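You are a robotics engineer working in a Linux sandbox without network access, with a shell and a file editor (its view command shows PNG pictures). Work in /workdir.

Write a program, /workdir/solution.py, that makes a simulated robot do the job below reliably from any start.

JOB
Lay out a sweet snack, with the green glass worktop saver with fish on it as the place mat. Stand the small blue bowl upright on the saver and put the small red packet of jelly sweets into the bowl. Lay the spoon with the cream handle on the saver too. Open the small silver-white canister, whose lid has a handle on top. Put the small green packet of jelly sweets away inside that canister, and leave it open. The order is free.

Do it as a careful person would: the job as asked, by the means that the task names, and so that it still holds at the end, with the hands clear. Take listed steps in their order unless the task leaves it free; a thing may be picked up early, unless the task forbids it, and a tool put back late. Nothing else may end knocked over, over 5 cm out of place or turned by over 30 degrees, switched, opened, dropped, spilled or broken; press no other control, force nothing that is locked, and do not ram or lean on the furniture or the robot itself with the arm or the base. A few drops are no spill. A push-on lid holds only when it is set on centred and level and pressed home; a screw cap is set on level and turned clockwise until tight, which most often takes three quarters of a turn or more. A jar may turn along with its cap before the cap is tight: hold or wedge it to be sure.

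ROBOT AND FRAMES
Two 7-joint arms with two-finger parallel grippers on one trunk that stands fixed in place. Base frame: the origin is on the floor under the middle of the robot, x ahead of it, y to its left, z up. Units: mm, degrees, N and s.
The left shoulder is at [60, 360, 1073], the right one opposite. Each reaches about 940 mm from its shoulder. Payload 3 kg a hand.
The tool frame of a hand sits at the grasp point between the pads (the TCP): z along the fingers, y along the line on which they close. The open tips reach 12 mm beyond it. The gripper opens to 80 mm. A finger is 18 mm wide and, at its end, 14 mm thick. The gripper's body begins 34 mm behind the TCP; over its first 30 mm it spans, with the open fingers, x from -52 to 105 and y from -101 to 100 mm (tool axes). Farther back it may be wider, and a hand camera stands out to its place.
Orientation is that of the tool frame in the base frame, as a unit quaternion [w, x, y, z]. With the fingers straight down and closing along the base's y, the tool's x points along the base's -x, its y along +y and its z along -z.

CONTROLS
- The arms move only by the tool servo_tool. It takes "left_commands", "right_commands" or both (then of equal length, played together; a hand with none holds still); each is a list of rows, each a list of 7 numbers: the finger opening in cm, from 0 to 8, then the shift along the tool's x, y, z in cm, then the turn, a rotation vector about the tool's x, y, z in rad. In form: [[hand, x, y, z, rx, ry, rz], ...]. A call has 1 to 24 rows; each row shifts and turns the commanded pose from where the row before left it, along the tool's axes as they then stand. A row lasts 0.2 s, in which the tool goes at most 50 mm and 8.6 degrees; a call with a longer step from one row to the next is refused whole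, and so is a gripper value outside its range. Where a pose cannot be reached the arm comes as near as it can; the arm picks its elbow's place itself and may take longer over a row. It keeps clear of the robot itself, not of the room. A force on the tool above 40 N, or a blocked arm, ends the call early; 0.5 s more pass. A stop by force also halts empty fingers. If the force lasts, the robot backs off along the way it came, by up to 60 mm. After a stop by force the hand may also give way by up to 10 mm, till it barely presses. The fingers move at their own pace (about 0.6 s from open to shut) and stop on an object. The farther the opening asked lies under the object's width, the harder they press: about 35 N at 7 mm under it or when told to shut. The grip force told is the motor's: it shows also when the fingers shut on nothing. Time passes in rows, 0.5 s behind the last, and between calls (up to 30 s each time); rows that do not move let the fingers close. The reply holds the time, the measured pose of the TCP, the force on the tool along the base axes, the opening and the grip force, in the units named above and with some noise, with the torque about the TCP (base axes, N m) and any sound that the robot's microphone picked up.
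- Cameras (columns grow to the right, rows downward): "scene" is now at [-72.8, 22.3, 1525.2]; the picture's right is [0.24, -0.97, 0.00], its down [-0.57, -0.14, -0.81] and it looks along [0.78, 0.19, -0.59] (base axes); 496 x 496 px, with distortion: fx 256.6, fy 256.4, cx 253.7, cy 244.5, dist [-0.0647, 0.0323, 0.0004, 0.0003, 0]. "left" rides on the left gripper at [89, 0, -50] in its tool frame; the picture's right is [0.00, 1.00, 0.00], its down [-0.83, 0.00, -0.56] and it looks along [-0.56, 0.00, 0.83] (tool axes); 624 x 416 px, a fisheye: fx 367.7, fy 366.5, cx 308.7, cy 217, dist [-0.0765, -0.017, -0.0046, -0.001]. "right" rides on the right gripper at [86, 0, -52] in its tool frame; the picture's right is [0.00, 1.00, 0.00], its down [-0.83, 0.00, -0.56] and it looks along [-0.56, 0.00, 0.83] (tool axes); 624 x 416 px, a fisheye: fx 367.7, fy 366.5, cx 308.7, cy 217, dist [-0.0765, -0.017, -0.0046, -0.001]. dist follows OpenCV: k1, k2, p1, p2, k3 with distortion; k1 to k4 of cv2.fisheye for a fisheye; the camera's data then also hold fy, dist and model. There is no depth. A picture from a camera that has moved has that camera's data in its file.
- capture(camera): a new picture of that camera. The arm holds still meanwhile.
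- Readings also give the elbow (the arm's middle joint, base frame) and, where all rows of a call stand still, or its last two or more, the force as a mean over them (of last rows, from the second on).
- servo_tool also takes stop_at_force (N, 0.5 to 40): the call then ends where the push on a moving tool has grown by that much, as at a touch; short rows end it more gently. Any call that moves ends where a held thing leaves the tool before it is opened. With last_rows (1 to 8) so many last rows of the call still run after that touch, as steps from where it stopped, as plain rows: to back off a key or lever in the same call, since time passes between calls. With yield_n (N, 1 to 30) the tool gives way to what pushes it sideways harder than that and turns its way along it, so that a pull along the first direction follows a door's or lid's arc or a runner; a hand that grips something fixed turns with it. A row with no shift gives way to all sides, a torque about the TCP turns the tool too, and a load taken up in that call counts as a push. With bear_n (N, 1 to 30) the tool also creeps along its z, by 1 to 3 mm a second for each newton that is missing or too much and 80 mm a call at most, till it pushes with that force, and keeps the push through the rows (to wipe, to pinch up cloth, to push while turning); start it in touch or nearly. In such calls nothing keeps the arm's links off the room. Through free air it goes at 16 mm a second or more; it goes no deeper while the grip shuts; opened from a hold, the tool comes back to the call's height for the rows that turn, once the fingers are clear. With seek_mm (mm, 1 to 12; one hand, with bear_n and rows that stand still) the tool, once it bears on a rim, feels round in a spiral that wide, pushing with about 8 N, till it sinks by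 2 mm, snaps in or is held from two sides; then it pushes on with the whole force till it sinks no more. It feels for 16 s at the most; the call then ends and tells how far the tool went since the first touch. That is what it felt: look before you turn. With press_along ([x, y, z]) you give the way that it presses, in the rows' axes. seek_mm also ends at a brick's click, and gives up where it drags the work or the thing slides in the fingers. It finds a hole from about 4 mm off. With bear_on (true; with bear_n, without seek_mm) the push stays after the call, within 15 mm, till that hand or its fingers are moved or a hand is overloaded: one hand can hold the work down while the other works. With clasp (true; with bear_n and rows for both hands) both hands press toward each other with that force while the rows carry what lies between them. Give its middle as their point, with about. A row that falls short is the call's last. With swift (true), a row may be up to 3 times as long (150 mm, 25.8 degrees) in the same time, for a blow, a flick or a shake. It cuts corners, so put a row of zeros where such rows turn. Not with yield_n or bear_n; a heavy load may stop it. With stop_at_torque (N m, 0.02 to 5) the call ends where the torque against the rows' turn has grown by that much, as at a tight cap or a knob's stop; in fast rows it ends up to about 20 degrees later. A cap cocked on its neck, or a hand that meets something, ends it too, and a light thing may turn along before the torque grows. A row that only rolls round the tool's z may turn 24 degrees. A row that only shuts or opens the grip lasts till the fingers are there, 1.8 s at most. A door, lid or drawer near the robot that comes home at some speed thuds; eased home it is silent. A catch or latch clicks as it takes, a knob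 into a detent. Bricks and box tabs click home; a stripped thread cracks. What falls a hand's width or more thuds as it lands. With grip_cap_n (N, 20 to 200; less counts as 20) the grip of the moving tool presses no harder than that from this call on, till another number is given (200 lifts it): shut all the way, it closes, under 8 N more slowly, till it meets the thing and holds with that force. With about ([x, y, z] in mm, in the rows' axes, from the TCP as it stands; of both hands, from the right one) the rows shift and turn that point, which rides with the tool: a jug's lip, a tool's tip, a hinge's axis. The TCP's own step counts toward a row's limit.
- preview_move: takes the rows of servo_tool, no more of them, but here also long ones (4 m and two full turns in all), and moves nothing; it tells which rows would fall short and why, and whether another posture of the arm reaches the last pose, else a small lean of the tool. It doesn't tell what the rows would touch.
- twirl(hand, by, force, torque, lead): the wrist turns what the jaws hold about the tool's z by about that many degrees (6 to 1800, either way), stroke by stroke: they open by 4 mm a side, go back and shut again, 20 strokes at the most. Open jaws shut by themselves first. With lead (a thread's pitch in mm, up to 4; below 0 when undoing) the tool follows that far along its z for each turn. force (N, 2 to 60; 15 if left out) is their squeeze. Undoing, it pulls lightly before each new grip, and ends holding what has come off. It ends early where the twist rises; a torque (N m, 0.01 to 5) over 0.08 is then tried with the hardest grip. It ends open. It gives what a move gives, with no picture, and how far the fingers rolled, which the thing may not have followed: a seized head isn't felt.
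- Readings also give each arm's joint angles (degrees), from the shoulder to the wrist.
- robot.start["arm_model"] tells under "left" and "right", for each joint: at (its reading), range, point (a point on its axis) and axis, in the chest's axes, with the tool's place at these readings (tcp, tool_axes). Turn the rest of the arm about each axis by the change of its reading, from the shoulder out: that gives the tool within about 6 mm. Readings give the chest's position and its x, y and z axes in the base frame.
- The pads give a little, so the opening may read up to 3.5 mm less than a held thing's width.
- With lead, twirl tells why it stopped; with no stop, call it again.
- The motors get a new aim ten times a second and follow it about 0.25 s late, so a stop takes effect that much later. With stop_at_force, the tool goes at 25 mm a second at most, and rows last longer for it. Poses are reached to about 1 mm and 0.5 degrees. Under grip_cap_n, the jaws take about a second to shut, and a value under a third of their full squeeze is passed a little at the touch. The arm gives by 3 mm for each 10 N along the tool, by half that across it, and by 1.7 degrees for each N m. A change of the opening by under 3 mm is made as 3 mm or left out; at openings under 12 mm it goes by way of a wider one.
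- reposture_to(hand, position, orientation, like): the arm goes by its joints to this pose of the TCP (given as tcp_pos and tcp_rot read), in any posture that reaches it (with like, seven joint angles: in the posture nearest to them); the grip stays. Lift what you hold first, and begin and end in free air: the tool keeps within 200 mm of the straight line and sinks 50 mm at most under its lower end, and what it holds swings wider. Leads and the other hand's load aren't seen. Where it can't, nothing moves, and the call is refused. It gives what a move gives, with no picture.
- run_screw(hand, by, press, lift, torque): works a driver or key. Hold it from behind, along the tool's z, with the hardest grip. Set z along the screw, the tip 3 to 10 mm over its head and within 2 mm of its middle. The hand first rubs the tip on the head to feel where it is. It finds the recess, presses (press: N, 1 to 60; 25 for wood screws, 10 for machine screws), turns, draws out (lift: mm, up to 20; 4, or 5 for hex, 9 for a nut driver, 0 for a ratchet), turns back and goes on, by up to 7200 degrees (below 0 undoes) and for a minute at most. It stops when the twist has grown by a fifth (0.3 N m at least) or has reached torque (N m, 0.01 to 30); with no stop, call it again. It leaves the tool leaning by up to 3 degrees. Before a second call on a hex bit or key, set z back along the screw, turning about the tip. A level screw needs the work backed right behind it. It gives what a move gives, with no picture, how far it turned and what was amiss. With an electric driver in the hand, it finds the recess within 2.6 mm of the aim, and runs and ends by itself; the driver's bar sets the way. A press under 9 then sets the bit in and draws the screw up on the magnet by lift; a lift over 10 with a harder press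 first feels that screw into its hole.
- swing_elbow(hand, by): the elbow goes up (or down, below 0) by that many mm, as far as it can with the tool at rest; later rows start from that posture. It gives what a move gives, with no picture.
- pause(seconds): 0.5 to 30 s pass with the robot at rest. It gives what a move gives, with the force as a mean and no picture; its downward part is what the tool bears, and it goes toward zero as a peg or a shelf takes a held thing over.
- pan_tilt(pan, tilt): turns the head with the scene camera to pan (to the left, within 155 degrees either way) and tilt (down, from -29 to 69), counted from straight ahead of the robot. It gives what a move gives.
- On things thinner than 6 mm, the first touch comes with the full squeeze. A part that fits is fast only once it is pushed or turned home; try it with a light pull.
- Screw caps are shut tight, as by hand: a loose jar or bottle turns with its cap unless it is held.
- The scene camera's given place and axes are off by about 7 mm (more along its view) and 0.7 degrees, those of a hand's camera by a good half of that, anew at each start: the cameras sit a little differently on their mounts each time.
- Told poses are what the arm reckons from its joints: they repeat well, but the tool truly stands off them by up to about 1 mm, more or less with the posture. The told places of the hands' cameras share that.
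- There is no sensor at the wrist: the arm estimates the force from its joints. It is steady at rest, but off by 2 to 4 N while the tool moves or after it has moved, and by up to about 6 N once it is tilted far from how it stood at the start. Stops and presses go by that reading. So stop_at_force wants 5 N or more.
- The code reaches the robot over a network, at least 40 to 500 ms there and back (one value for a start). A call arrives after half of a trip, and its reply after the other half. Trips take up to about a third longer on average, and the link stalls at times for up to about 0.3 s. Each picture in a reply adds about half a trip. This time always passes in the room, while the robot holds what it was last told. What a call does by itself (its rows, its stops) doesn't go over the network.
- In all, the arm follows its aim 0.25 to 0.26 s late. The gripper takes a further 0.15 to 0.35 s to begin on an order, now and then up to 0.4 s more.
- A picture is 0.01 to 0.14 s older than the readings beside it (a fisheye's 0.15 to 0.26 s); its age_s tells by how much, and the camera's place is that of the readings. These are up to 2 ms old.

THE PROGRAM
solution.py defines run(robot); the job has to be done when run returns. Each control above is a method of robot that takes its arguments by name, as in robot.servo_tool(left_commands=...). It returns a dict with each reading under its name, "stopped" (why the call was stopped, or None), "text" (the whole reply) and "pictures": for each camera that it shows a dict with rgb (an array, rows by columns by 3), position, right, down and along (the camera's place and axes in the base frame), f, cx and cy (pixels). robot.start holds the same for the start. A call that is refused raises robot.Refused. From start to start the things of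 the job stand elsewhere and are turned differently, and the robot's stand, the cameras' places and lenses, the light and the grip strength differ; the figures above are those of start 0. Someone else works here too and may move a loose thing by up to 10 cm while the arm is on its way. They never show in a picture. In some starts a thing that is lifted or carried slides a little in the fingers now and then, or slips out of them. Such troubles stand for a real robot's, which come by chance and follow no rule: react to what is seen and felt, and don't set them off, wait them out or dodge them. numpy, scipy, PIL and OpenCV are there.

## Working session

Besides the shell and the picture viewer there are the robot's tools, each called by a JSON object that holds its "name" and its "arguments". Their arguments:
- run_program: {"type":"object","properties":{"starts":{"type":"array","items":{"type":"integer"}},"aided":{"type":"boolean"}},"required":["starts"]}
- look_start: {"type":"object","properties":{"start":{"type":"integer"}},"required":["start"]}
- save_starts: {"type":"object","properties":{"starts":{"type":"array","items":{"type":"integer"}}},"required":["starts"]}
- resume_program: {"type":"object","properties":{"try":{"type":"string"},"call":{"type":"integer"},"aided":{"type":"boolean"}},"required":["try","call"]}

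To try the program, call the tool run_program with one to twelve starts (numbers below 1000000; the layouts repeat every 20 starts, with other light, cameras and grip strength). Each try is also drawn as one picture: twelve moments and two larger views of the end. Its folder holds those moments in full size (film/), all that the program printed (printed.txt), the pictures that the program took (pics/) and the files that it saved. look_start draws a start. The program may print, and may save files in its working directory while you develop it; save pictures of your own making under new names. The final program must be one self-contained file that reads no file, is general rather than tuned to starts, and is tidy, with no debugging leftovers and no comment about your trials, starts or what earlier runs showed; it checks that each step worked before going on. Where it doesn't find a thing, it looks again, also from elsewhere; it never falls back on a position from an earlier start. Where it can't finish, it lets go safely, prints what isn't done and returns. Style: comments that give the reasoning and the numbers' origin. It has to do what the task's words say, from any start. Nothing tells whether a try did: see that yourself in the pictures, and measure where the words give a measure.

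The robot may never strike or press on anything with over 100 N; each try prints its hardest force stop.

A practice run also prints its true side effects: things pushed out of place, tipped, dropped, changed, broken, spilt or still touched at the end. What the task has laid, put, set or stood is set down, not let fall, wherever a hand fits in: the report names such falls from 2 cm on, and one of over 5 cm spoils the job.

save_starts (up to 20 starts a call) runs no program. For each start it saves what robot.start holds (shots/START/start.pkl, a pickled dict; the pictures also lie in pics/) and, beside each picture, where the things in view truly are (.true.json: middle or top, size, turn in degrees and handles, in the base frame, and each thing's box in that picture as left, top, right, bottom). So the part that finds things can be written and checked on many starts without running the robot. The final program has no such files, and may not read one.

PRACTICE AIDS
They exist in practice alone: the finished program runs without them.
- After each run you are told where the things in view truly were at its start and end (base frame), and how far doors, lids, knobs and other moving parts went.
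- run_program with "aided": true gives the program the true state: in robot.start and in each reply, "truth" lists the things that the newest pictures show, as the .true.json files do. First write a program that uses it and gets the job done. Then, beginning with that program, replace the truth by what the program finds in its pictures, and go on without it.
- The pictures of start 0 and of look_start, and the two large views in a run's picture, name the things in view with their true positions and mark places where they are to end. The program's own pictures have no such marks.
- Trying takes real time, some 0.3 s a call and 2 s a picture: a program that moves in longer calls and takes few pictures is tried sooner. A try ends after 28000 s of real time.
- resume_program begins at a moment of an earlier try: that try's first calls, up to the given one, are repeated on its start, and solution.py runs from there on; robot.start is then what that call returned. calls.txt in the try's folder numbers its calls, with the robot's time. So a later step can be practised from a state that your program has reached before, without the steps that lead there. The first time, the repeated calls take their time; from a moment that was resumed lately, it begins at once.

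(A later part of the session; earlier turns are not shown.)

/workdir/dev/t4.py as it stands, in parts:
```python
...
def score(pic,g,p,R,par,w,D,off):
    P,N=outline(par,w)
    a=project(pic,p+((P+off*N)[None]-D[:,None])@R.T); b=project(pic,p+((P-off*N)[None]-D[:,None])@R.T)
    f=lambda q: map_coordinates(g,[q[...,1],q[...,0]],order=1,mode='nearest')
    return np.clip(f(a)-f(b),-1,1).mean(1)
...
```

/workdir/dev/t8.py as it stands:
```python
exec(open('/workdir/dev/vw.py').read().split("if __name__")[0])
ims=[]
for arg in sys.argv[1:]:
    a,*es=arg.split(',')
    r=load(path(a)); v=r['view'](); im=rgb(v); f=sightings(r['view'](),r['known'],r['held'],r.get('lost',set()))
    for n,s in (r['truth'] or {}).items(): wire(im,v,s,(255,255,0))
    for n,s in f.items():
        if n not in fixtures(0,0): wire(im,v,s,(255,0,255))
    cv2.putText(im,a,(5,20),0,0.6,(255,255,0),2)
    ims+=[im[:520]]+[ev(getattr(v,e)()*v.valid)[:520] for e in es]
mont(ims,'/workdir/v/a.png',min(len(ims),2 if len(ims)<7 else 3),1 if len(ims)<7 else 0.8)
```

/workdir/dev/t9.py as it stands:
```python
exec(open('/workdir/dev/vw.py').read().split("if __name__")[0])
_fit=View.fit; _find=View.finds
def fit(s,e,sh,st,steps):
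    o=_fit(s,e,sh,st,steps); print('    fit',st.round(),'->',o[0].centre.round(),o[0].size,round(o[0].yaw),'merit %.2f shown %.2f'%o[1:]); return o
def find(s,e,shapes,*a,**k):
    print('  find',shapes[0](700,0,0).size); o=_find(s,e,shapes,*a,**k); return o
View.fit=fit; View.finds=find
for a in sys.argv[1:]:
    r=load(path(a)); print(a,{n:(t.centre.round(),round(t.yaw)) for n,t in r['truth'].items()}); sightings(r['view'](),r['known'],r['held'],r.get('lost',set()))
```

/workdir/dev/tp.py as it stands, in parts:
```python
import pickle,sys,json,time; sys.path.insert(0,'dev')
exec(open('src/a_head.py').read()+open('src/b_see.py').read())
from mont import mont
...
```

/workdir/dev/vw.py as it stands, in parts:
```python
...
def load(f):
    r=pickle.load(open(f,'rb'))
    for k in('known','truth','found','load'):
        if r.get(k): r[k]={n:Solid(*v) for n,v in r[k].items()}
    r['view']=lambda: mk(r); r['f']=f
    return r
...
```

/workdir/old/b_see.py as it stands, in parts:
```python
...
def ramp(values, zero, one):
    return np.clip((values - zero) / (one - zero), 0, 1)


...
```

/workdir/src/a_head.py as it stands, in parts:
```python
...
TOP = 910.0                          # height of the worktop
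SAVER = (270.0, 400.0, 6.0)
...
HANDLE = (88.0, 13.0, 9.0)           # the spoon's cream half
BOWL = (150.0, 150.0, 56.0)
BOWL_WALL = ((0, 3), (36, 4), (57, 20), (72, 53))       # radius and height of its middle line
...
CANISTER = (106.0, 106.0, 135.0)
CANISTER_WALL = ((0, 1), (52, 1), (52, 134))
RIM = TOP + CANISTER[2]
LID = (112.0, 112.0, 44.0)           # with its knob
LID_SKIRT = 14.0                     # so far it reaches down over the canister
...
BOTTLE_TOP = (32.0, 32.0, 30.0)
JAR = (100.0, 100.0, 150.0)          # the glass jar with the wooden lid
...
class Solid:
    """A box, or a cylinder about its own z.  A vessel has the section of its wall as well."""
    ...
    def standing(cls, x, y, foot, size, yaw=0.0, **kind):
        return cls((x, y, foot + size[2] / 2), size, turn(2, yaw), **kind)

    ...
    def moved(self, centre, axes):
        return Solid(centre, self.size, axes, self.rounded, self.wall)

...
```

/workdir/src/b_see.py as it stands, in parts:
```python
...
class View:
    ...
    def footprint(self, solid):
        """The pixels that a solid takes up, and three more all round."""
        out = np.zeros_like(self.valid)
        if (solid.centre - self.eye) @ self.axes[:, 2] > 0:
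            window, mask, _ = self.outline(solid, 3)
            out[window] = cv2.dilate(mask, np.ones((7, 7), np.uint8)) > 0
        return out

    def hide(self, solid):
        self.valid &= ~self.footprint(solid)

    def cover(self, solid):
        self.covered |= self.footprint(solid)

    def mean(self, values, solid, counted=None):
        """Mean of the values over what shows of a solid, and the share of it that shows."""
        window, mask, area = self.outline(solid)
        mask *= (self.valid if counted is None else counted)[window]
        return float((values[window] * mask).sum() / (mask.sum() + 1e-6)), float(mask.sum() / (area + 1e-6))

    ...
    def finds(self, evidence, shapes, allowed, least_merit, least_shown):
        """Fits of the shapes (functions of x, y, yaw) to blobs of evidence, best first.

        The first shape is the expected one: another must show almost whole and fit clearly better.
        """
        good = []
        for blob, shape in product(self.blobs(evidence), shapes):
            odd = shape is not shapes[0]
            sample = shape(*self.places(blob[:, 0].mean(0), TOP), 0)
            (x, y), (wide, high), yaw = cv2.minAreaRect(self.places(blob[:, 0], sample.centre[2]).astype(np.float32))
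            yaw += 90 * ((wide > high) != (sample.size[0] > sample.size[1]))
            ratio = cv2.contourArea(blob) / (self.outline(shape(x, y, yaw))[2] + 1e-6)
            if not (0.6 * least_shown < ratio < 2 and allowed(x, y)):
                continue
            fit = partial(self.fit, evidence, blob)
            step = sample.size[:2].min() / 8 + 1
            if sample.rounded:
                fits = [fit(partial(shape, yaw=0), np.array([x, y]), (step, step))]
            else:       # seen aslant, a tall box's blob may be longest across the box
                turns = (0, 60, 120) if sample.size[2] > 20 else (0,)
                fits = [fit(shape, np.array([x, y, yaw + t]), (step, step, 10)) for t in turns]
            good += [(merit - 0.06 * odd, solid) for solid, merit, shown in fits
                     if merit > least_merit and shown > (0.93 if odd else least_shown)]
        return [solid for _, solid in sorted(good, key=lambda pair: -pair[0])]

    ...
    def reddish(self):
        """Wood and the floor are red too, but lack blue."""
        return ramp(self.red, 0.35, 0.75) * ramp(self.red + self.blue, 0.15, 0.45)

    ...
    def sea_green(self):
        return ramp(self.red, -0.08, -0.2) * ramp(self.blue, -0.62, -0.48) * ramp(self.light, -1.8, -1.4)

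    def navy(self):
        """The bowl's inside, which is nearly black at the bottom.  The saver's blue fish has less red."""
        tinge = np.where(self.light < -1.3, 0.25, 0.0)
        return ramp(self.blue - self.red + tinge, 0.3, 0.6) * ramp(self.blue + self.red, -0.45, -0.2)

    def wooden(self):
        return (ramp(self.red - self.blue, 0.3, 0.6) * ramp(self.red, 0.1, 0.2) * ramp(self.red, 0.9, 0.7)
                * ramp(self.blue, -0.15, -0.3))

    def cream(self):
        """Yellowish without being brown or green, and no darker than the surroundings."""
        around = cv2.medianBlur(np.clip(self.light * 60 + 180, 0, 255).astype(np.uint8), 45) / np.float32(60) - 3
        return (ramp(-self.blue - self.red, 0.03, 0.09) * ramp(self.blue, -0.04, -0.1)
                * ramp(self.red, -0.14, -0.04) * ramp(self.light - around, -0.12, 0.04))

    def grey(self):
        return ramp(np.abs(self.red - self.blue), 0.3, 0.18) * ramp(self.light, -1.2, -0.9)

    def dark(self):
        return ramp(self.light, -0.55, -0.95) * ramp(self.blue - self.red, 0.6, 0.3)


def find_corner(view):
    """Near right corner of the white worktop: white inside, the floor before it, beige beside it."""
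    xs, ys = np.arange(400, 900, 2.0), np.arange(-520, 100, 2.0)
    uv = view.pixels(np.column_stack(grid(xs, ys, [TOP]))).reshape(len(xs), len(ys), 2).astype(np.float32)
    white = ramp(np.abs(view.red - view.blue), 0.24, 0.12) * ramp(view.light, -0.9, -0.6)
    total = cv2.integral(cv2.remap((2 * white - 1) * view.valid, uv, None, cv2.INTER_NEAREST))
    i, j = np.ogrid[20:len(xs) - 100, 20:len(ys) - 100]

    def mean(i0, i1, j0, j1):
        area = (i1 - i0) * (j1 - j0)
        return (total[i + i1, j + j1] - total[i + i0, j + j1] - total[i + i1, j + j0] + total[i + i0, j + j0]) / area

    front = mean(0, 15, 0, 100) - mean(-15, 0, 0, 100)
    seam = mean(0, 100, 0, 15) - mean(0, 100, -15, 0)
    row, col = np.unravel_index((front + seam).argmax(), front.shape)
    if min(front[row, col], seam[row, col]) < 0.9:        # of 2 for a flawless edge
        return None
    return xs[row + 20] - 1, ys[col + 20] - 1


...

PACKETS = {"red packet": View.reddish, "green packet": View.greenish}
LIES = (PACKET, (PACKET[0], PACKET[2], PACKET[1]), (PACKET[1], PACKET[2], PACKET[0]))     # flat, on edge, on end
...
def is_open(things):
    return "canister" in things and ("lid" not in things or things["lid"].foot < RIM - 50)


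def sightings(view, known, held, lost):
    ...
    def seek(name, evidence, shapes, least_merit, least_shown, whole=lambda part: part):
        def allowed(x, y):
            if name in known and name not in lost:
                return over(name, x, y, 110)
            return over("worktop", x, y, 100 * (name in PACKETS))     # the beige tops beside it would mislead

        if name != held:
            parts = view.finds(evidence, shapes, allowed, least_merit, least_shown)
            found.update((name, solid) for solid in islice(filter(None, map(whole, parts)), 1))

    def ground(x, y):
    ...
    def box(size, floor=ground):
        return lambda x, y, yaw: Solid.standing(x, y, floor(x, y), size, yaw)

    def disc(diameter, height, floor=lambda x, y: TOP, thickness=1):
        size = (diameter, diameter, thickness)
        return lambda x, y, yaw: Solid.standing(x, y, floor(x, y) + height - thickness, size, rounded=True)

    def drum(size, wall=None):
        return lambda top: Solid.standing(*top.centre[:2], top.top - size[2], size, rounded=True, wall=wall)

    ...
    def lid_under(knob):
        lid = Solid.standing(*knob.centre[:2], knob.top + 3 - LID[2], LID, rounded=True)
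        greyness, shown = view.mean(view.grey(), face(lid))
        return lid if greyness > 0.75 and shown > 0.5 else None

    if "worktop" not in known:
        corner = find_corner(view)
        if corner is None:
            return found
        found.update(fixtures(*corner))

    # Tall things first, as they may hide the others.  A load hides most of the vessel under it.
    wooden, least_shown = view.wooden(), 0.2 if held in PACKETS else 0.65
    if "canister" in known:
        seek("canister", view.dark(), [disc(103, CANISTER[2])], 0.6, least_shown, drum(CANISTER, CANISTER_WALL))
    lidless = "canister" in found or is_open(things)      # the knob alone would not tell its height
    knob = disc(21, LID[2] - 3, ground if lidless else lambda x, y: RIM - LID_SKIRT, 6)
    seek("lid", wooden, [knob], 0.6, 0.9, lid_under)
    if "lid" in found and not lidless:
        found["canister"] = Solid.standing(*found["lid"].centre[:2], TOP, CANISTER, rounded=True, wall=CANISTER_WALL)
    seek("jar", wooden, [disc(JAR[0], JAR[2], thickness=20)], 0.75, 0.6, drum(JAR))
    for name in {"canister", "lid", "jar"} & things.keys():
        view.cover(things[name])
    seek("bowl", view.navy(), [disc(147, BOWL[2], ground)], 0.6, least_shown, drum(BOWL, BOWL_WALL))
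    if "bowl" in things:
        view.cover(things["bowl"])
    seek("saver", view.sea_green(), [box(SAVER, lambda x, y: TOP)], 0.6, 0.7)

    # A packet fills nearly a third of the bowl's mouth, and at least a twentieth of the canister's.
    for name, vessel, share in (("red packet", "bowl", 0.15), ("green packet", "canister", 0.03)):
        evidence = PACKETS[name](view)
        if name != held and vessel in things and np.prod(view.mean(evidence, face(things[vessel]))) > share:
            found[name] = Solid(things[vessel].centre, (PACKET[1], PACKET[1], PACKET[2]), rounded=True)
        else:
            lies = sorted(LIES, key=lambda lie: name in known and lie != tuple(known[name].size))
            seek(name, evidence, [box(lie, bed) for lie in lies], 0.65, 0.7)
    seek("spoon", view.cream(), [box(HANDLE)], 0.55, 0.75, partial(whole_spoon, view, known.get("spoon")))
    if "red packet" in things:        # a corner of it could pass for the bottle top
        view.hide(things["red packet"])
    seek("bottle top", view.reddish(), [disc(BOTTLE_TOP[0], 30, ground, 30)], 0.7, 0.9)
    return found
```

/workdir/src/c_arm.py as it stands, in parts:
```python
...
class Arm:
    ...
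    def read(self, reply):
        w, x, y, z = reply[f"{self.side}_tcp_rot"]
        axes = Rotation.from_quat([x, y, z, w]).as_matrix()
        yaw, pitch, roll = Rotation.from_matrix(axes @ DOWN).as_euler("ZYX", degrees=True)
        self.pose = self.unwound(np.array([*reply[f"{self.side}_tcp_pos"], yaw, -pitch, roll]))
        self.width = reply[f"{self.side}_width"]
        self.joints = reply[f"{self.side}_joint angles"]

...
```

View /workdir/v/a.png

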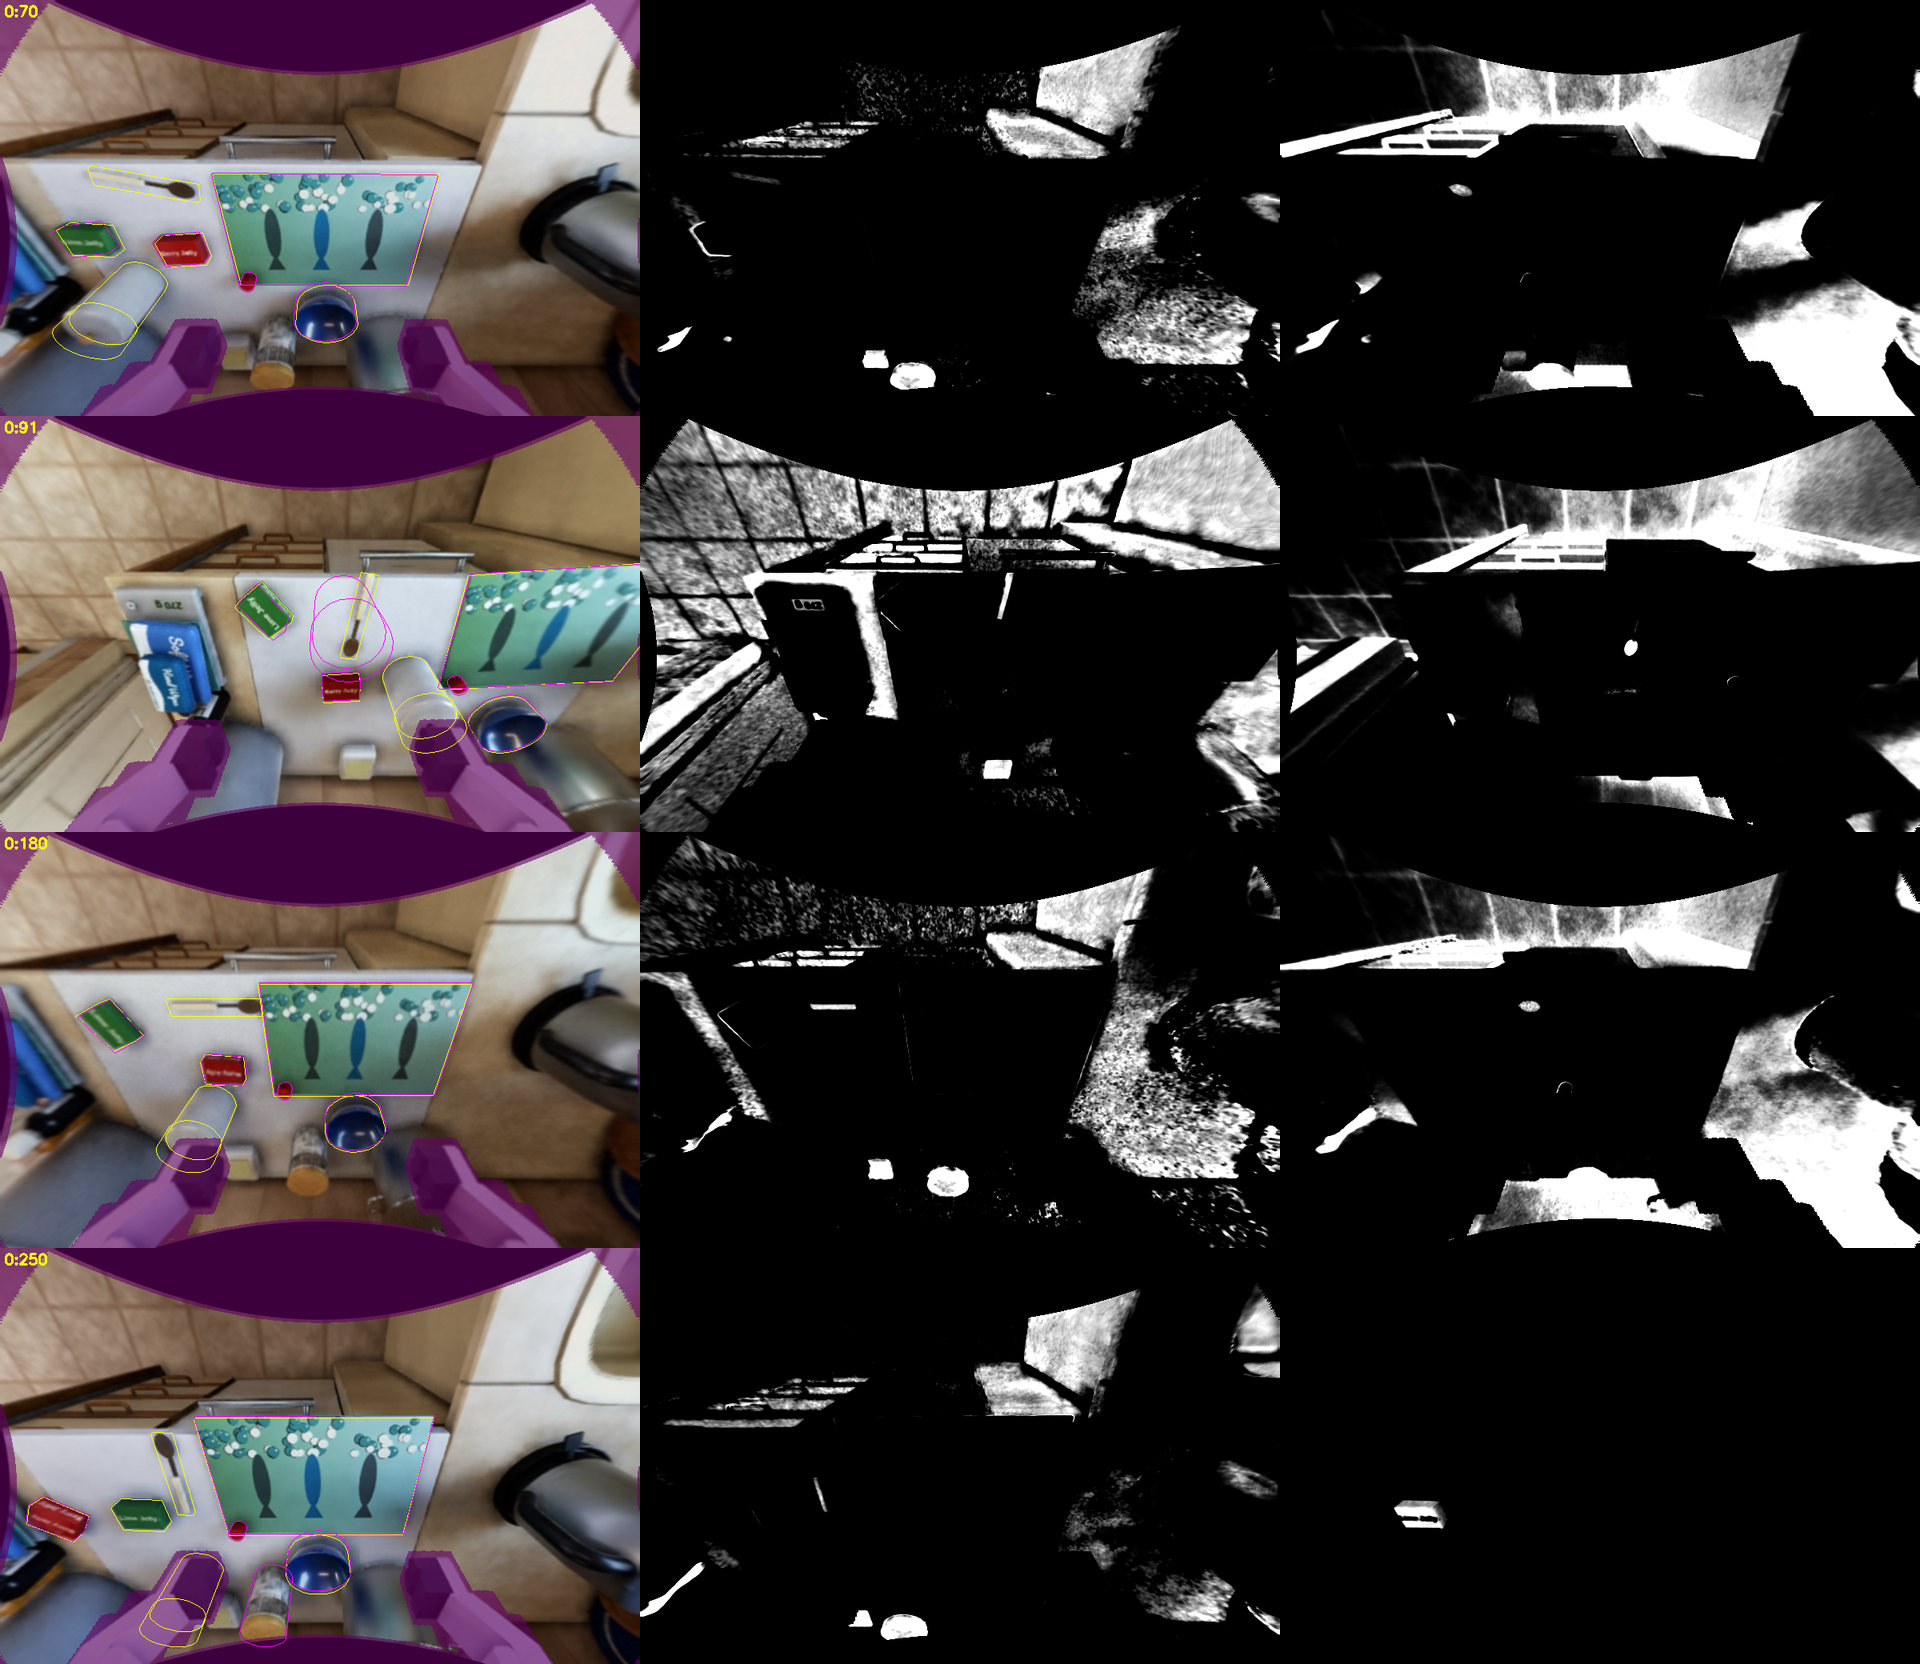

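```bash
cd /workdir; sed -i 's/def fit(s,e,sh,st,steps):/def fit(s,e,b,sh,st,steps):/; s/_fit(s,e,sh,st,steps)/_fit(s,e,b,sh,st,steps)/' dev/t9.py; cat > dev/t11.py <<'EOF'
exec(open('/workdir/dev/vw.py').read().split("if __name__")[0])
fs=sum([sorted(glob.glob(f'/workdir/runs/{int(a):03d}_*/view*.pkl')) for a in sys.argv[1:]],[])
def col(v,s): 
    o=[v.mean(x,s) for x in (v.light,v.red,v.blue)]; return np.array([a[0] for a in o]),o[0][1]
def best(v,s,score):
    c=[col(v,s.moved(s.centre+(dx,dy,0),s.axes)) for dx in range(-12,13,3) for dy in range(-12,13,3)]; c=[a for a in c if a[1]>0.9]
    return max(c,key=lambda a:score(a[0]))[0] if c else None
for f in fs:
    r=load(f); th=r['truth']; v=r['view'](); out=f[14:17]+':'+f[-7:-4]
    if 'spoon' in th and r['held']!='spoon' and (th['spoon'].centre-v.eye)@v.axes[:,2]>50:
        sp=th['spoon']; h=Solid(sp.centre-46*sp.axes[:,0]+(0,0,3),(60,5,1),sp.axes); g=np.mean([col(v,Solid(h.centre+k*sp.axes[:,1],(60,8,1),sp.axes))[0] for k in(-32,32)],0)
        c=best(v,h,lambda c:c[0]-c[2]*2+c[1]*(g[1]<-.1))
        if c is not None: out+=f' handle {c} ground {g} diff {c-g} scoop {col(v,Solid(sp.centre+68*sp.axes[:,0],(16,12,1),sp.axes))[0]}'
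    if 'lid' in th and r['held']!='lid' and (th['lid'].centre-v.eye)@v.axes[:,2]>50:
        c=best(v,Solid((*th['lid'].centre[:2],th['lid'].top-4),(10,10,1),rounded=True),lambda c:c[1]-c[2])
        if c is not None: out+=f' knob {c}'
    if len(out)>10: print(out)
EOF
python3 dev/t11.py 8 0 | awk 'NR<=18 || NR%2==0'
```

```text
008:004 handle [ 0.22  0.03 -0.21] ground [ 0.1   0.   -0.02] diff [ 0.13  0.03 -0.19] scoop [ 0.2   0.06 -0.12] knob [-0.32  0.35 -0.5 ]
008:007 handle [ 0.17  0.05 -0.19] ground [ 0.06  0.03 -0.04] diff [ 0.12  0.02 -0.15] scoop [0. 0. 0.] knob [-0.28  0.31 -0.44]
008:010 handle [ 0.05  0.06 -0.21] ground [-0.06  0.04 -0.04] diff [ 0.11  0.02 -0.17] scoop [-0.45  0.2  -0.26]
008:022 handle [ 0.18  0.03 -0.16] ground [-0.12 -0.4  -0.19] diff [0.3  0.44 0.04] scoop [-0.6   0.09 -0.08] knob [-0.31  0.31 -0.44]
008:025 handle [ 0.2   0.04 -0.14] ground [-0.07 -0.36 -0.17] diff [0.27 0.4  0.04] scoop [ 0.08  0.09 -0.11]
008:037 handle [ 0.1   0.06 -0.22] ground [-0.31 -0.38 -0.28] diff [0.4  0.44 0.06] scoop [0. 0. 0.]
008:047 handle [ 0.03  0.09 -0.25] ground [-0.37 -0.38 -0.28] diff [0.4  0.46 0.03] scoop [-0.45  0.01 -0.01] knob [-0.31  0.34 -0.48]
008:054 handle [ 0.    0.08 -0.23] ground [-0.29 -0.28 -0.25] diff [0.3  0.36 0.02] scoop [0. 0. 0.]
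008:061 handle [ 0.09  0.07 -0.23] ground [-0.3  -0.37 -0.28] diff [0.39 0.44 0.05] scoop [0. 0. 0.]
008:077 handle [ 0.12  0.07 -0.24] ground [-0.34 -0.39 -0.28] diff [0.45 0.45 0.04] scoop [0. 0. 0.] knob [-0.3   0.35 -0.5 ]
008:081 handle [ 0.17  0.05 -0.19] ground [-0.21 -0.36 -0.23] diff [0.38 0.42 0.04] scoop [ 0.39 -0.04 -0.05] knob [-0.8   0.37 -0.5 ]
008:093 handle [ 0.25  0.03 -0.19] ground [-0.23 -0.39 -0.27] diff [0.49 0.42 0.08] scoop [ 0.25 -0.08  0.02] knob [-0.21  0.32 -0.47]
008:096 knob [-0.47  0.37 -0.5 ]
008:098 handle [-0.03  0.11 -0.26] ground [-0.38 -0.36 -0.26] diff [ 0.35  0.46 -0.  ] scoop [ 0.34 -0.03 -0.04] knob [-0.37  0.34 -0.45]
008:103 handle [ 0.15  0.06 -0.21] ground [-0.14 -0.35 -0.23] diff [0.3  0.4  0.02] scoop [ 0.33 -0.03 -0.05]
008:111 handle [ 0.21  0.05 -0.2 ] ground [-0.26 -0.39 -0.28] diff [0.47 0.43 0.08] scoop [ 0.27 -0.09  0.03]
008:114 handle [ 0.08  0.07 -0.24] ground [-0.31 -0.38 -0.29] diff [0.39 0.45 0.05] scoop [-0.42  0.19 -0.2 ]
000:000 handle [ 0.08  0.06 -0.16] ground [-0.13  0.12 -0.01] diff [ 0.22 -0.06 -0.15] scoop [-1.08  0.2  -0.2 ]
000:010 handle [ 0.11  0.03 -0.15] ground [ 0.09 -0.01  0.01] diff [ 0.02  0.04 -0.16] scoop [-1.21  0.34 -0.39] knob [-0.48  0.34 -0.43]
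000:020 handle [ 0.16  0.05 -0.19] ground [-0.22  0.13 -0.15] diff [ 0.38 -0.08 -0.04] scoop [-0.56  0.1  -0.13] knob [-0.33  0.31 -0.44]
000:030 handle [ 0.16  0.04 -0.11] ground [ 0.18 -0.02  0.04] diff [-0.01  0.05 -0.15] scoop [-1.2   0.26 -0.27]
000:040 handle [ 0.11  0.06 -0.17] ground [-0.06  0.05  0.03] diff [ 0.17  0.01 -0.2 ] scoop [-1.18  0.23 -0.22] knob [-0.32  0.27 -0.36]
000:050 handle [ 0.14  0.05 -0.18] ground [ 0.06 -0.02  0.03] diff [ 0.08  0.08 -0.21] scoop [-1.18  0.21 -0.23]
000:060 handle [ 0.18  0.04 -0.14] ground [ 0.18 -0.01  0.02] diff [ 0.01  0.05 -0.16] scoop [-1.    0.16 -0.13] knob [-0.44  0.32 -0.38]
000:070 handle [ 0.17  0.03 -0.08] ground [ 0.12 -0.01  0.04] diff [ 0.06  0.04 -0.12] scoop [-1.28  0.26 -0.27] knob [-0.45  0.26 -0.3 ]
000:080 handle [ 0.15  0.05 -0.14] ground [-0.14  0.06 -0.02] diff [ 0.29 -0.01 -0.12] scoop [-1.06  0.15 -0.15] knob [-0.42  0.28 -0.35]
000:090 handle [ 0.11  0.05 -0.14] ground [ 0.12 -0.    0.02] diff [-0.01  0.05 -0.16] scoop [-1.13  0.17 -0.13]
000:100 handle [ 0.12  0.03 -0.09] ground [ 0.11 -0.02  0.06] diff [ 0.01  0.05 -0.15] scoop [-0.93  0.13 -0.05]
000:110 handle [ 0.18  0.04 -0.14] ground [0.15 0.   0.01] diff [ 0.02  0.04 -0.14] scoop [-1.14  0.25 -0.34] knob [-0.42  0.32 -0.46]
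000:120 handle [ 0.14  0.04 -0.16] ground [ 0.14 -0.01  0.04] diff [-0.    0.05 -0.2 ] scoop [-1.07  0.22 -0.22]
000:130 handle [ 0.08  0.05 -0.19] ground [ 0.06 -0.    0.02] diff [ 0.02  0.06 -0.21] scoop [-0.72  0.12 -0.15] knob [-0.29  0.28 -0.4 ]
000:140 handle [ 0.31  0.01 -0.15] ground [ 0.3  -0.04  0.03] diff [ 0.01  0.05 -0.18] scoop [-0.62  0.09 -0.1 ] knob [-0.44  0.34 -0.45]
000:150 handle [ 0.09  0.03 -0.11] ground [ 0.12 -0.02  0.04] diff [-0.03  0.05 -0.15] scoop [-1.16  0.26 -0.24]
000:160 handle [ 0.08  0.03 -0.12] ground [ 0.02 -0.01  0.04] diff [ 0.06  0.05 -0.16] scoop [-0.61  0.    0.04] knob [-0.36  0.26 -0.36]
000:170 handle [ 0.18 -0.04 -0.15] ground [-0.28  0.12 -0.18] diff [ 0.47 -0.16  0.03] scoop [-1.03  0.21 -0.25] knob [-0.34  0.3  -0.4 ]
000:180 handle [ 0.17  0.04 -0.16] ground [ 0.18 -0.02  0.01] diff [-0.01  0.06 -0.17] scoop [-1.11  0.27 -0.29]
000:190 handle [ 0.11  0.05 -0.19] ground [ 0.02 -0.   -0.01] diff [ 0.09  0.05 -0.18] scoop [-1.01  0.21 -0.19]
000:200 handle [ 0.18  0.03 -0.12] ground [0.02 0.01 0.03] diff [ 0.17  0.02 -0.15] scoop [-0.98  0.17 -0.19]
000:210 handle [ 0.14  0.04 -0.15] ground [ 0.14 -0.01  0.02] diff [-0.    0.05 -0.16] scoop [-1.04  0.2  -0.23] knob [-0.37  0.29 -0.39]
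000:220 handle [ 0.15  0.04 -0.15] ground [-0.11  0.02  0.  ] diff [ 0.25  0.02 -0.15] scoop [-0.78  0.15 -0.15] knob [-0.42  0.32 -0.41]
000:230 handle [ 0.13  0.01 -0.1 ] ground [ 0.15 -0.02  0.  ] diff [-0.01  0.03 -0.11] scoop [-1.23  0.28 -0.32] knob [-0.43  0.27 -0.37]
000:240 handle [ 0.07  0.06 -0.21] ground [-0.03  0.01  0.01] diff [ 0.1   0.05 -0.22] scoop [-1.31  0.28 -0.31] knob [-0.68  0.34 -0.41]
000:250 handle [ 0.09  0.02 -0.09] ground [-0.04 -0.05  0.09] diff [ 0.13  0.07 -0.18] scoop [-1.11  0.16 -0.12]
000:260 handle [ 0.18  0.02 -0.13] ground [ 0.15 -0.03  0.02] diff [ 0.03  0.04 -0.15] scoop [-1.09  0.26 -0.26] knob [-0.62  0.37 -0.48]
000:270 handle [ 0.19  0.04 -0.16] ground [ 0.01  0.05 -0.07] diff [ 0.18 -0.02 -0.09] scoop [-0.81  0.17 -0.17] knob [-0.33  0.28 -0.37]
000:280 handle [ 0.16  0.05 -0.12] ground [ 0.06 -0.01  0.05] diff [ 0.09  0.06 -0.17] scoop [-1.01  0.17 -0.17] knob [-0.3   0.25 -0.31]
000:290 handle [ 0.19  0.03 -0.07] ground [ 0.19 -0.02  0.05] diff [-0.01  0.05 -0.12] scoop [-1.24  0.14  0.01] knob [-0.36  0.27 -0.35]
000:300 handle [ 0.19  0.01 -0.11] ground [ 0.12 -0.03  0.04] diff [ 0.07  0.04 -0.15] scoop [-1.23  0.21 -0.17] knob [-0.63  0.34 -0.42]
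000:310 handle [ 0.15  0.04 -0.15] ground [0.13 0.   0.  ] diff [ 0.03  0.04 -0.15] scoop [-0.89  0.18 -0.21]
000:320 handle [ 0.12  0.05 -0.13] ground [0.1  0.   0.03] diff [ 0.02  0.05 -0.16] scoop [-1.21  0.21 -0.21]
000:330 handle [ 0.15  0.05 -0.17] ground [ 0.15 -0.    0.01] diff [ 0.    0.05 -0.18] scoop [-0.76  0.13 -0.15] knob [-0.35  0.27 -0.37]
000:340 handle [ 0.13  0.04 -0.19] ground [ 0.14 -0.02  0.03] diff [-0.    0.06 -0.22] scoop [-1.1   0.25 -0.31]
000:350 handle [ 0.11  0.05 -0.19] ground [ 0.13 -0.01  0.01] diff [-0.02  0.06 -0.2 ] scoop [-0.98  0.17 -0.21]
000:360 handle [ 0.09  0.04 -0.18] ground [ 0.06 -0.02  0.05] diff [ 0.03  0.06 -0.22] scoop [-1.1   0.17 -0.15] knob [-0.26  0.27 -0.38]
000:370 handle [ 0.14  0.03 -0.13] ground [-0.39  0.17 -0.21] diff [ 0.53 -0.14  0.08] scoop [-0.86  0.21 -0.23] knob [-0.38  0.31 -0.45]
000:380 handle [ 0.08  0.05 -0.21] ground [ 0.14 -0.01  0.01] diff [-0.06  0.07 -0.22] scoop [-1.06  0.23 -0.29]
000:390 handle [ 0.15  0.04 -0.12] ground [ 0.07 -0.    0.02] diff [ 0.08  0.05 -0.14] scoop [-1.    0.16 -0.08]
```

```bash
cd /workdir; python3 - <<'EOF'
p='src/b_see.py'; s=open(p).read()
a=s.index("    def wooden("); b=s.index("    def grey(")
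s=s[:a]+'''    def wooden(self):
        """Brown reflections in steel are duller and darker."""
        return (ramp(3 * (self.red - self.blue) + self.light, 0.7, 1.2) * ramp(self.red, 0.1, 0.2)
                * ramp(self.red, 0.9, 0.7) * ramp(self.blue, -0.15, -0.3))

    def cream(self):
        """A little yellower than the white around it, or than plain white where it lies on green."""
        def around(values, scale):
            return cv2.medianBlur(np.clip(values * scale + 128, 0, 255).astype(np.uint8), 91) / np.float32(scale) - 128 / scale

        on_white = around(self.red, 400) > -0.12
        red, blue = (values - around(values, 400) * on_white for values in (self.red, self.blue))
        return (ramp(-blue - red, 0.01, 0.06) * ramp(blue, -0.04, -0.11) * ramp(red, -0.1, -0.02)
                * ramp(self.light - around(self.light, 50), -0.25, -0.08))

'''+s[b:]
s=s.replace('''    row, col = np.unravel_index((front + seam).argmax(), front.shape)''','''    expanse = mean(0, 100, 0, 180)    # the grey scale beside it has such edges too, but is small
    row, col = np.unravel_index((front + seam + 2 * expanse).argmax(), front.shape)''').replace("20:len(ys) - 100]","20:len(ys) - 180]").replace("np.arange(-520, 100, 2.0)","np.arange(-520, 300, 2.0)")
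open(p,'w').write(s)
EOF
python3 dev/ev.py 8 0 -q | grep -E 'spoon|corner|lid!|views'| cut -c1-200;  python3 dev/t8.py 0:70,cream,wooden 0:91,cream,wooden 8:10,cream,wooden 8:61,cream,greenish
```

```text
008:025 z1042 : [spoon missed 0.9]
008:077 z1280 : lid!! 74,-20,z-121 | [canis missed 1.0]
000:041 z1326 : [saver missed 1.0] | [bowl missed 1.0] | [spoon missed 1.0] | [red p missed 1.0] | [green missed 1.0] | [lid missed 1.0] | [canis missed 1.0]
000:051 z1305 : [saver missed 1.0] | [bowl missed 1.0] | [spoon missed 1.0] | [red p missed 1.0] | [green missed 1.0] | [lid missed 1.0] | [canis missed 1.0]
000:070 z1280 : spoon!! 305,599 115d | [lid missed 1.0] | [canis missed 1.0]
000:091 z1297 : green!! -6,3,z15 1d | lid!! -175,-157 | canis!! -175,-157
000:141 z1302 : [saver missed 1.0] | [bowl missed 0.8] | [spoon missed 1.0] | [red p missed 1.0] | [green missed 1.0] | [lid missed 1.0] | [canis missed 1.0]
000:161 z1346 : bowl!! -27,-22 | lid!! -14,-4 | canis!! -14,-4 | corner [-18.  -3.]
000:230 z1325 : [spoon missed 1.0] | [lid missed 1.0] | [canis missed 1.0]
000:281 z1306 : [saver missed 1.0] | [bowl missed 1.0] | [lid missed 1.0] | [canis missed 1.0] | corner [ -6. -65.]
000:291 z1322 : [spoon missed 1.0] | green!! -4,2,z15 1d | lid!! -177,-146 | canis!! -177,-146
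000:300 z1356 : spoon!! 21,-8 -0d
000:321 z1348 : [saver missed 1.0] | [bowl missed 1.0] | [spoon missed 1.0] | [red p missed 1.0] | [green missed 1.0] | [lid missed 1.0] | [canis missed 1.0]
000:361 z1293 : corner [-12.  -1.]
views 104 bad 27 missed 116
```

View /workdir/v/a.png

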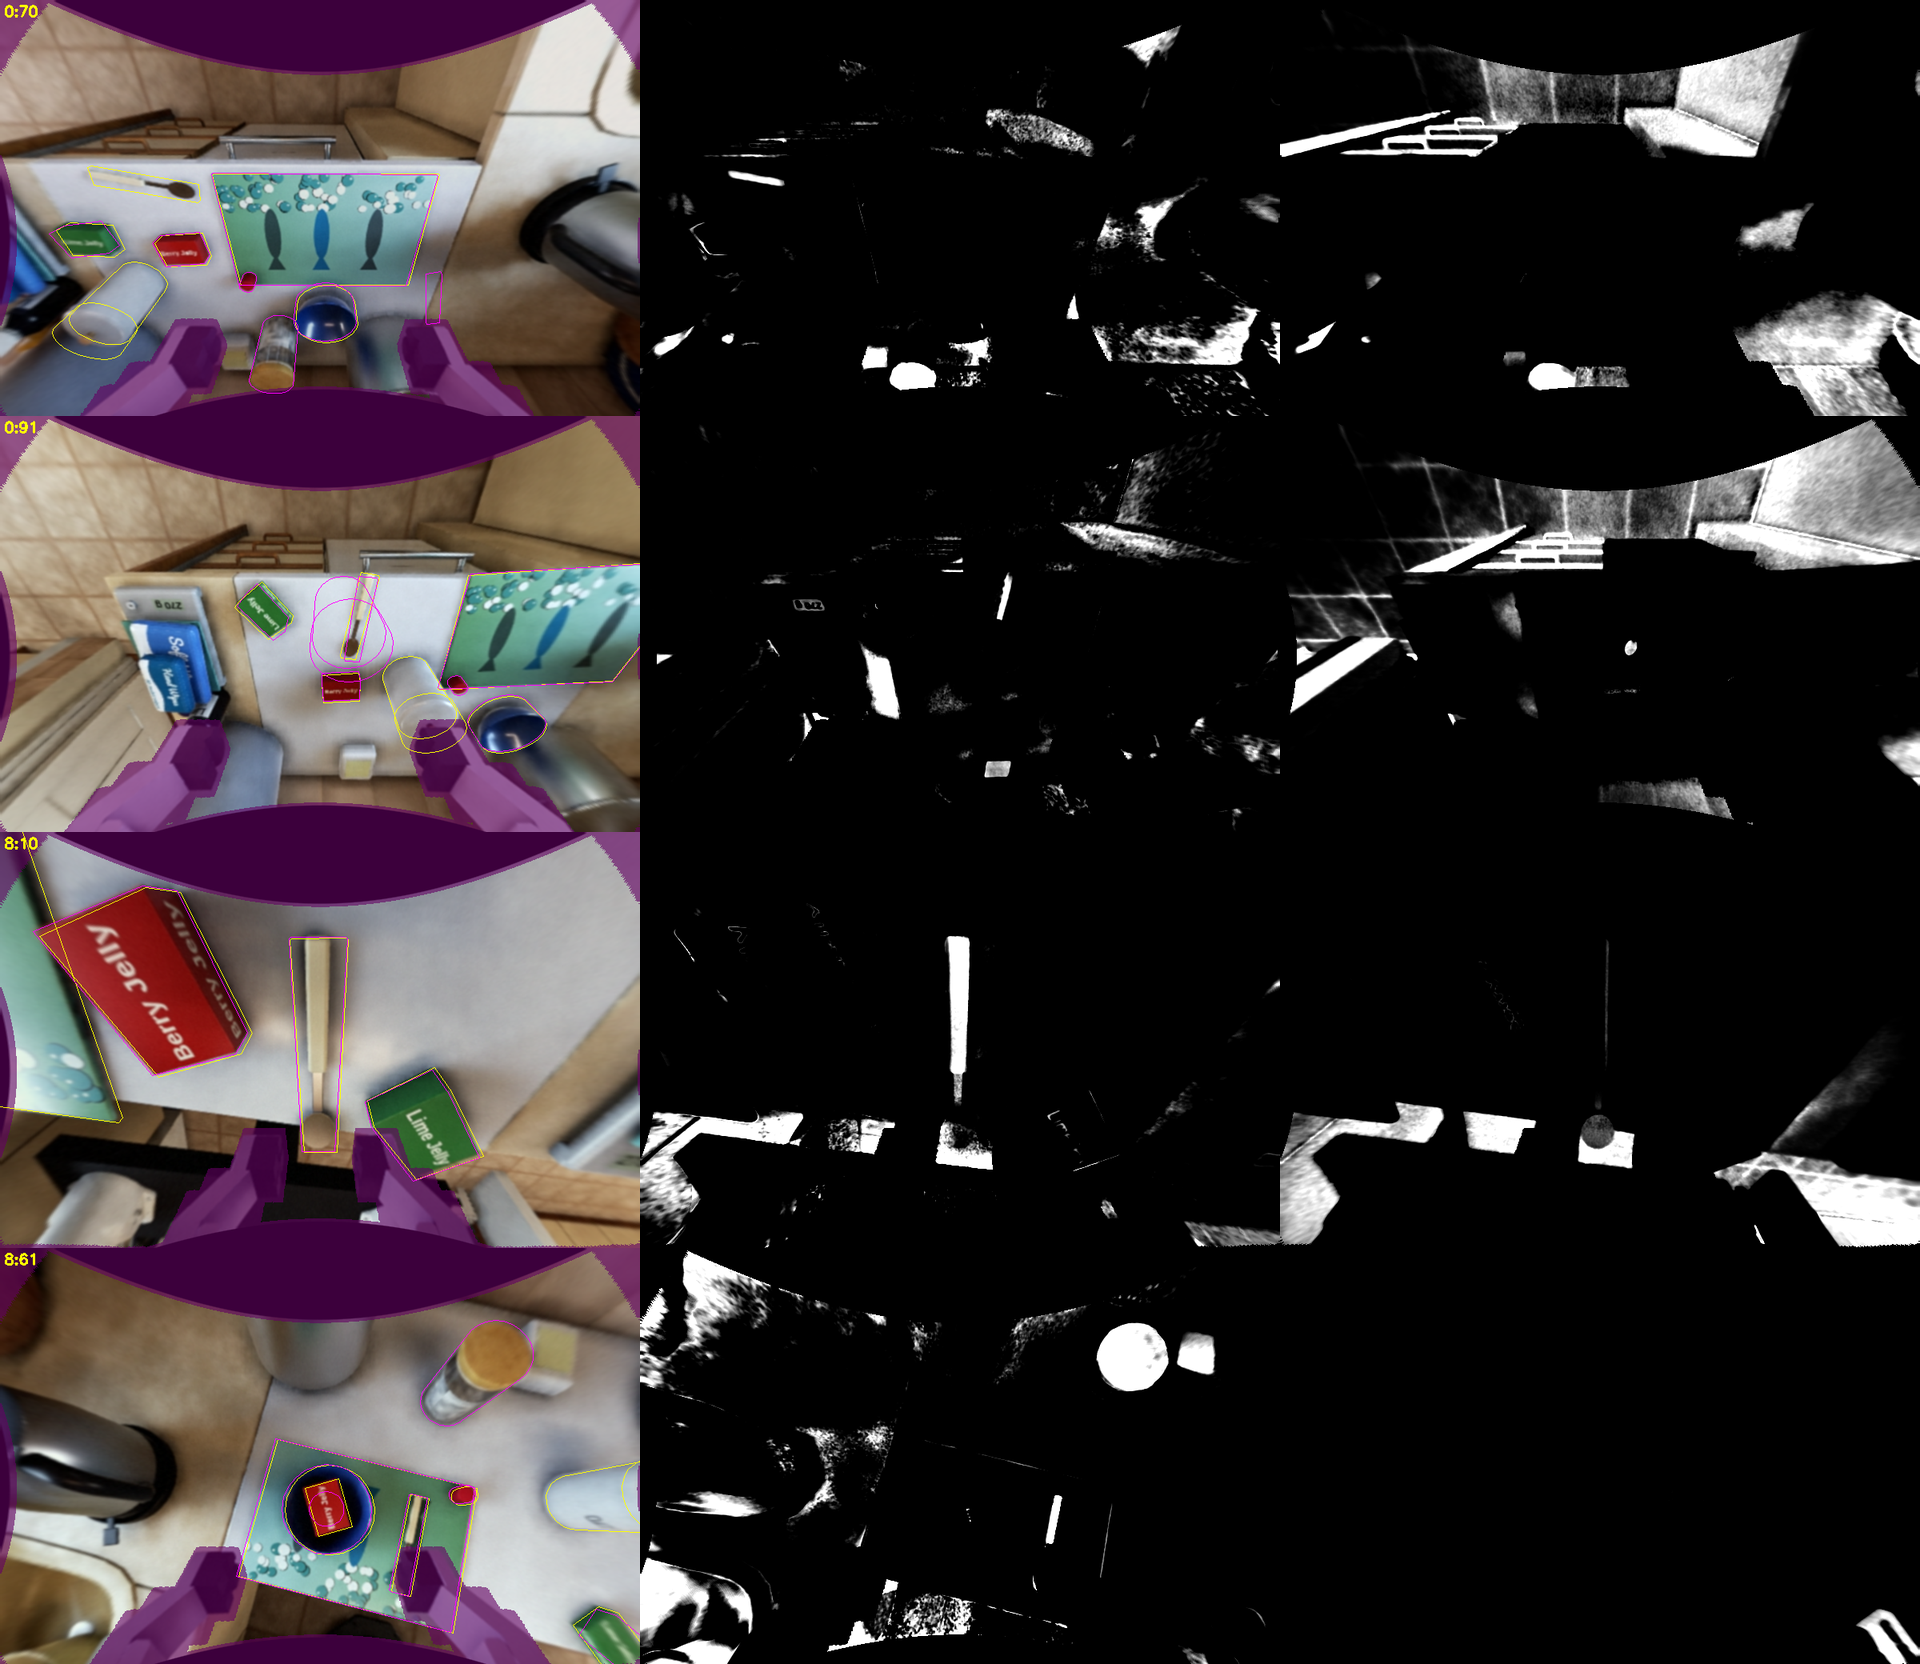

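```bash
cd /workdir; python3 - <<'EOF'
p='src/b_see.py'; s=open(p).read()
s=s.replace('''    def cover(self, solid):
        self.covered |= self.footprint(solid)
''','''    def cover(self, solids):
        self.covered = np.any([np.zeros_like(self.valid), *map(self.footprint, solids)], 0)
''')
s=s.replace("0.6 * least_shown < ratio < 2 ","0.6 * least_shown < ratio < 3.5 ")
s=s.replace('''ramp(red, -0.1, -0.02)
                * ramp(self.light''','''ramp(red, -0.1, -0.02)
                * ramp(self.red, 0.26, 0.17) * ramp(self.light''')
s=s.replace('''        if name != held:
            parts''','''        if name != held:
            height = shapes[0](0, 0, 0).top + 10
            view.cover(things[key] for key in LOOSE if key != name and key in things and things[key].top > height)
            parts''')
a=s.index("    # Tall things first"); b=s.index("    # A packet fills")
s=s[:a]+'''    wooden, least_shown = view.wooden(), 0.2 if held in PACKETS else 0.65     # a packet hides most of a vessel
    if "canister" in known:
        seek("canister", view.dark(), [disc(103, CANISTER[2])], 0.6, least_shown, drum(CANISTER, CANISTER_WALL))
    seek("jar", wooden, [disc(JAR[0], JAR[2], thickness=20)], 0.75, 0.6, drum(JAR))
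    seek("bowl", view.navy(), [disc(147, BOWL[2], ground)], 0.6, least_shown, drum(BOWL, BOWL_WALL))
    seek("saver", view.sea_green(), [box(SAVER, lambda x, y: TOP)], 0.6, 0.7)
    seek("spoon", view.cream(), [box(HANDLE)], 0.55, 0.75, partial(whole_spoon, view, known.get("spoon")))

'''+s[b:]
a=s.index('''    seek("spoon", view.cream(), [box(HANDLE)], 0.55, 0.75, partial(whole_spoon, view, known.get("spoon")))
    if "red''')
s=s[:a]+'''
    for name in {"red packet", "spoon"} & things.keys():      # parts of them could pass for the small things below
        view.hide(things[name])
    seek("bottle top", view.reddish(), [disc(BOTTLE_TOP[0], 30, ground, 30)], 0.7, 0.9)
    lidless = "canister" in found or is_open(things)          # the knob alone would not tell its height
    knob = disc(21, LID[2] - 3, ground if lidless else lambda x, y: RIM - LID_SKIRT, 6)
    seek("lid", wooden, [knob], 0.55, 0.9, lid_under)
    if "lid" in found and not lidless:
        found["canister"] = Solid.standing(*found["lid"].centre[:2], TOP, CANISTER, rounded=True, wall=CANISTER_WALL)
    return found
'''
s=s.replace('''PACKETS = {"red''','''LOOSE = ("canister", "lid", "jar", "bowl", "red packet", "green packet")       # these may hide lower things
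PACKETS = {"red''')
s=s.replace("greyness > 0.75 and shown > 0.5","greyness > 0.75 and shown > 0.4")
open(p,'w').write(s)
EOF
python3 dev/ev.py 8 0 -q | grep -E '^008|spoon!|corner|lid!|views'| cut -c1-200; (time timeout 500 python3 dev/mock.py 6) 2>&1 | cut -c1-260 | tail -40
```

```text
008:007 z1281 : [lid missed 1.0] | [canis missed 1.0]
008:022 z1279 : [lid missed 1.0] | [canis missed 1.0]
008:025 z1042 : [spoon missed 0.9]
008:037 z1280 : green!! 0,-12 17d
008:061 z1279 : green!! 0,-12 18d
008:070 z998 green packet: [canis missed 0.9]
008:077 z1280 : lid!! 74,-20,z-121 | [canis missed 1.0]
008:093 z1280 : [bowl missed 1.0]
008:098 z1075 : [bottl missed 0.8]
008:111 z1280 : [bowl missed 1.0]
000:070 z1280 : spoon!! 305,599 115d | [lid missed 1.0] | [canis missed 1.0]
000:121 z1286 : spoon!! 536,442 -80d
000:161 z1346 : bowl!! -27,-22 | lid!! -14,-4 | canis!! -14,-4 | corner [-18.  -3.]
000:280 z1305 : spoon!! 543,210 -56d | green!! 1,-1 -14d
000:281 z1306 : [lid missed 1.0] | [canis missed 1.0] | corner [ -6. -65.]
000:300 z1356 : spoon!! 21,-8 -0d | green!! 6,-16 -23d
000:301 z1336 : spoon!! 468,360 -149d
000:361 z1293 : corner [-12.  -1.]
views 104 bad 28 missed 115

real	8m20.022s
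user	8m8.481s
sys	0m3.901s
```

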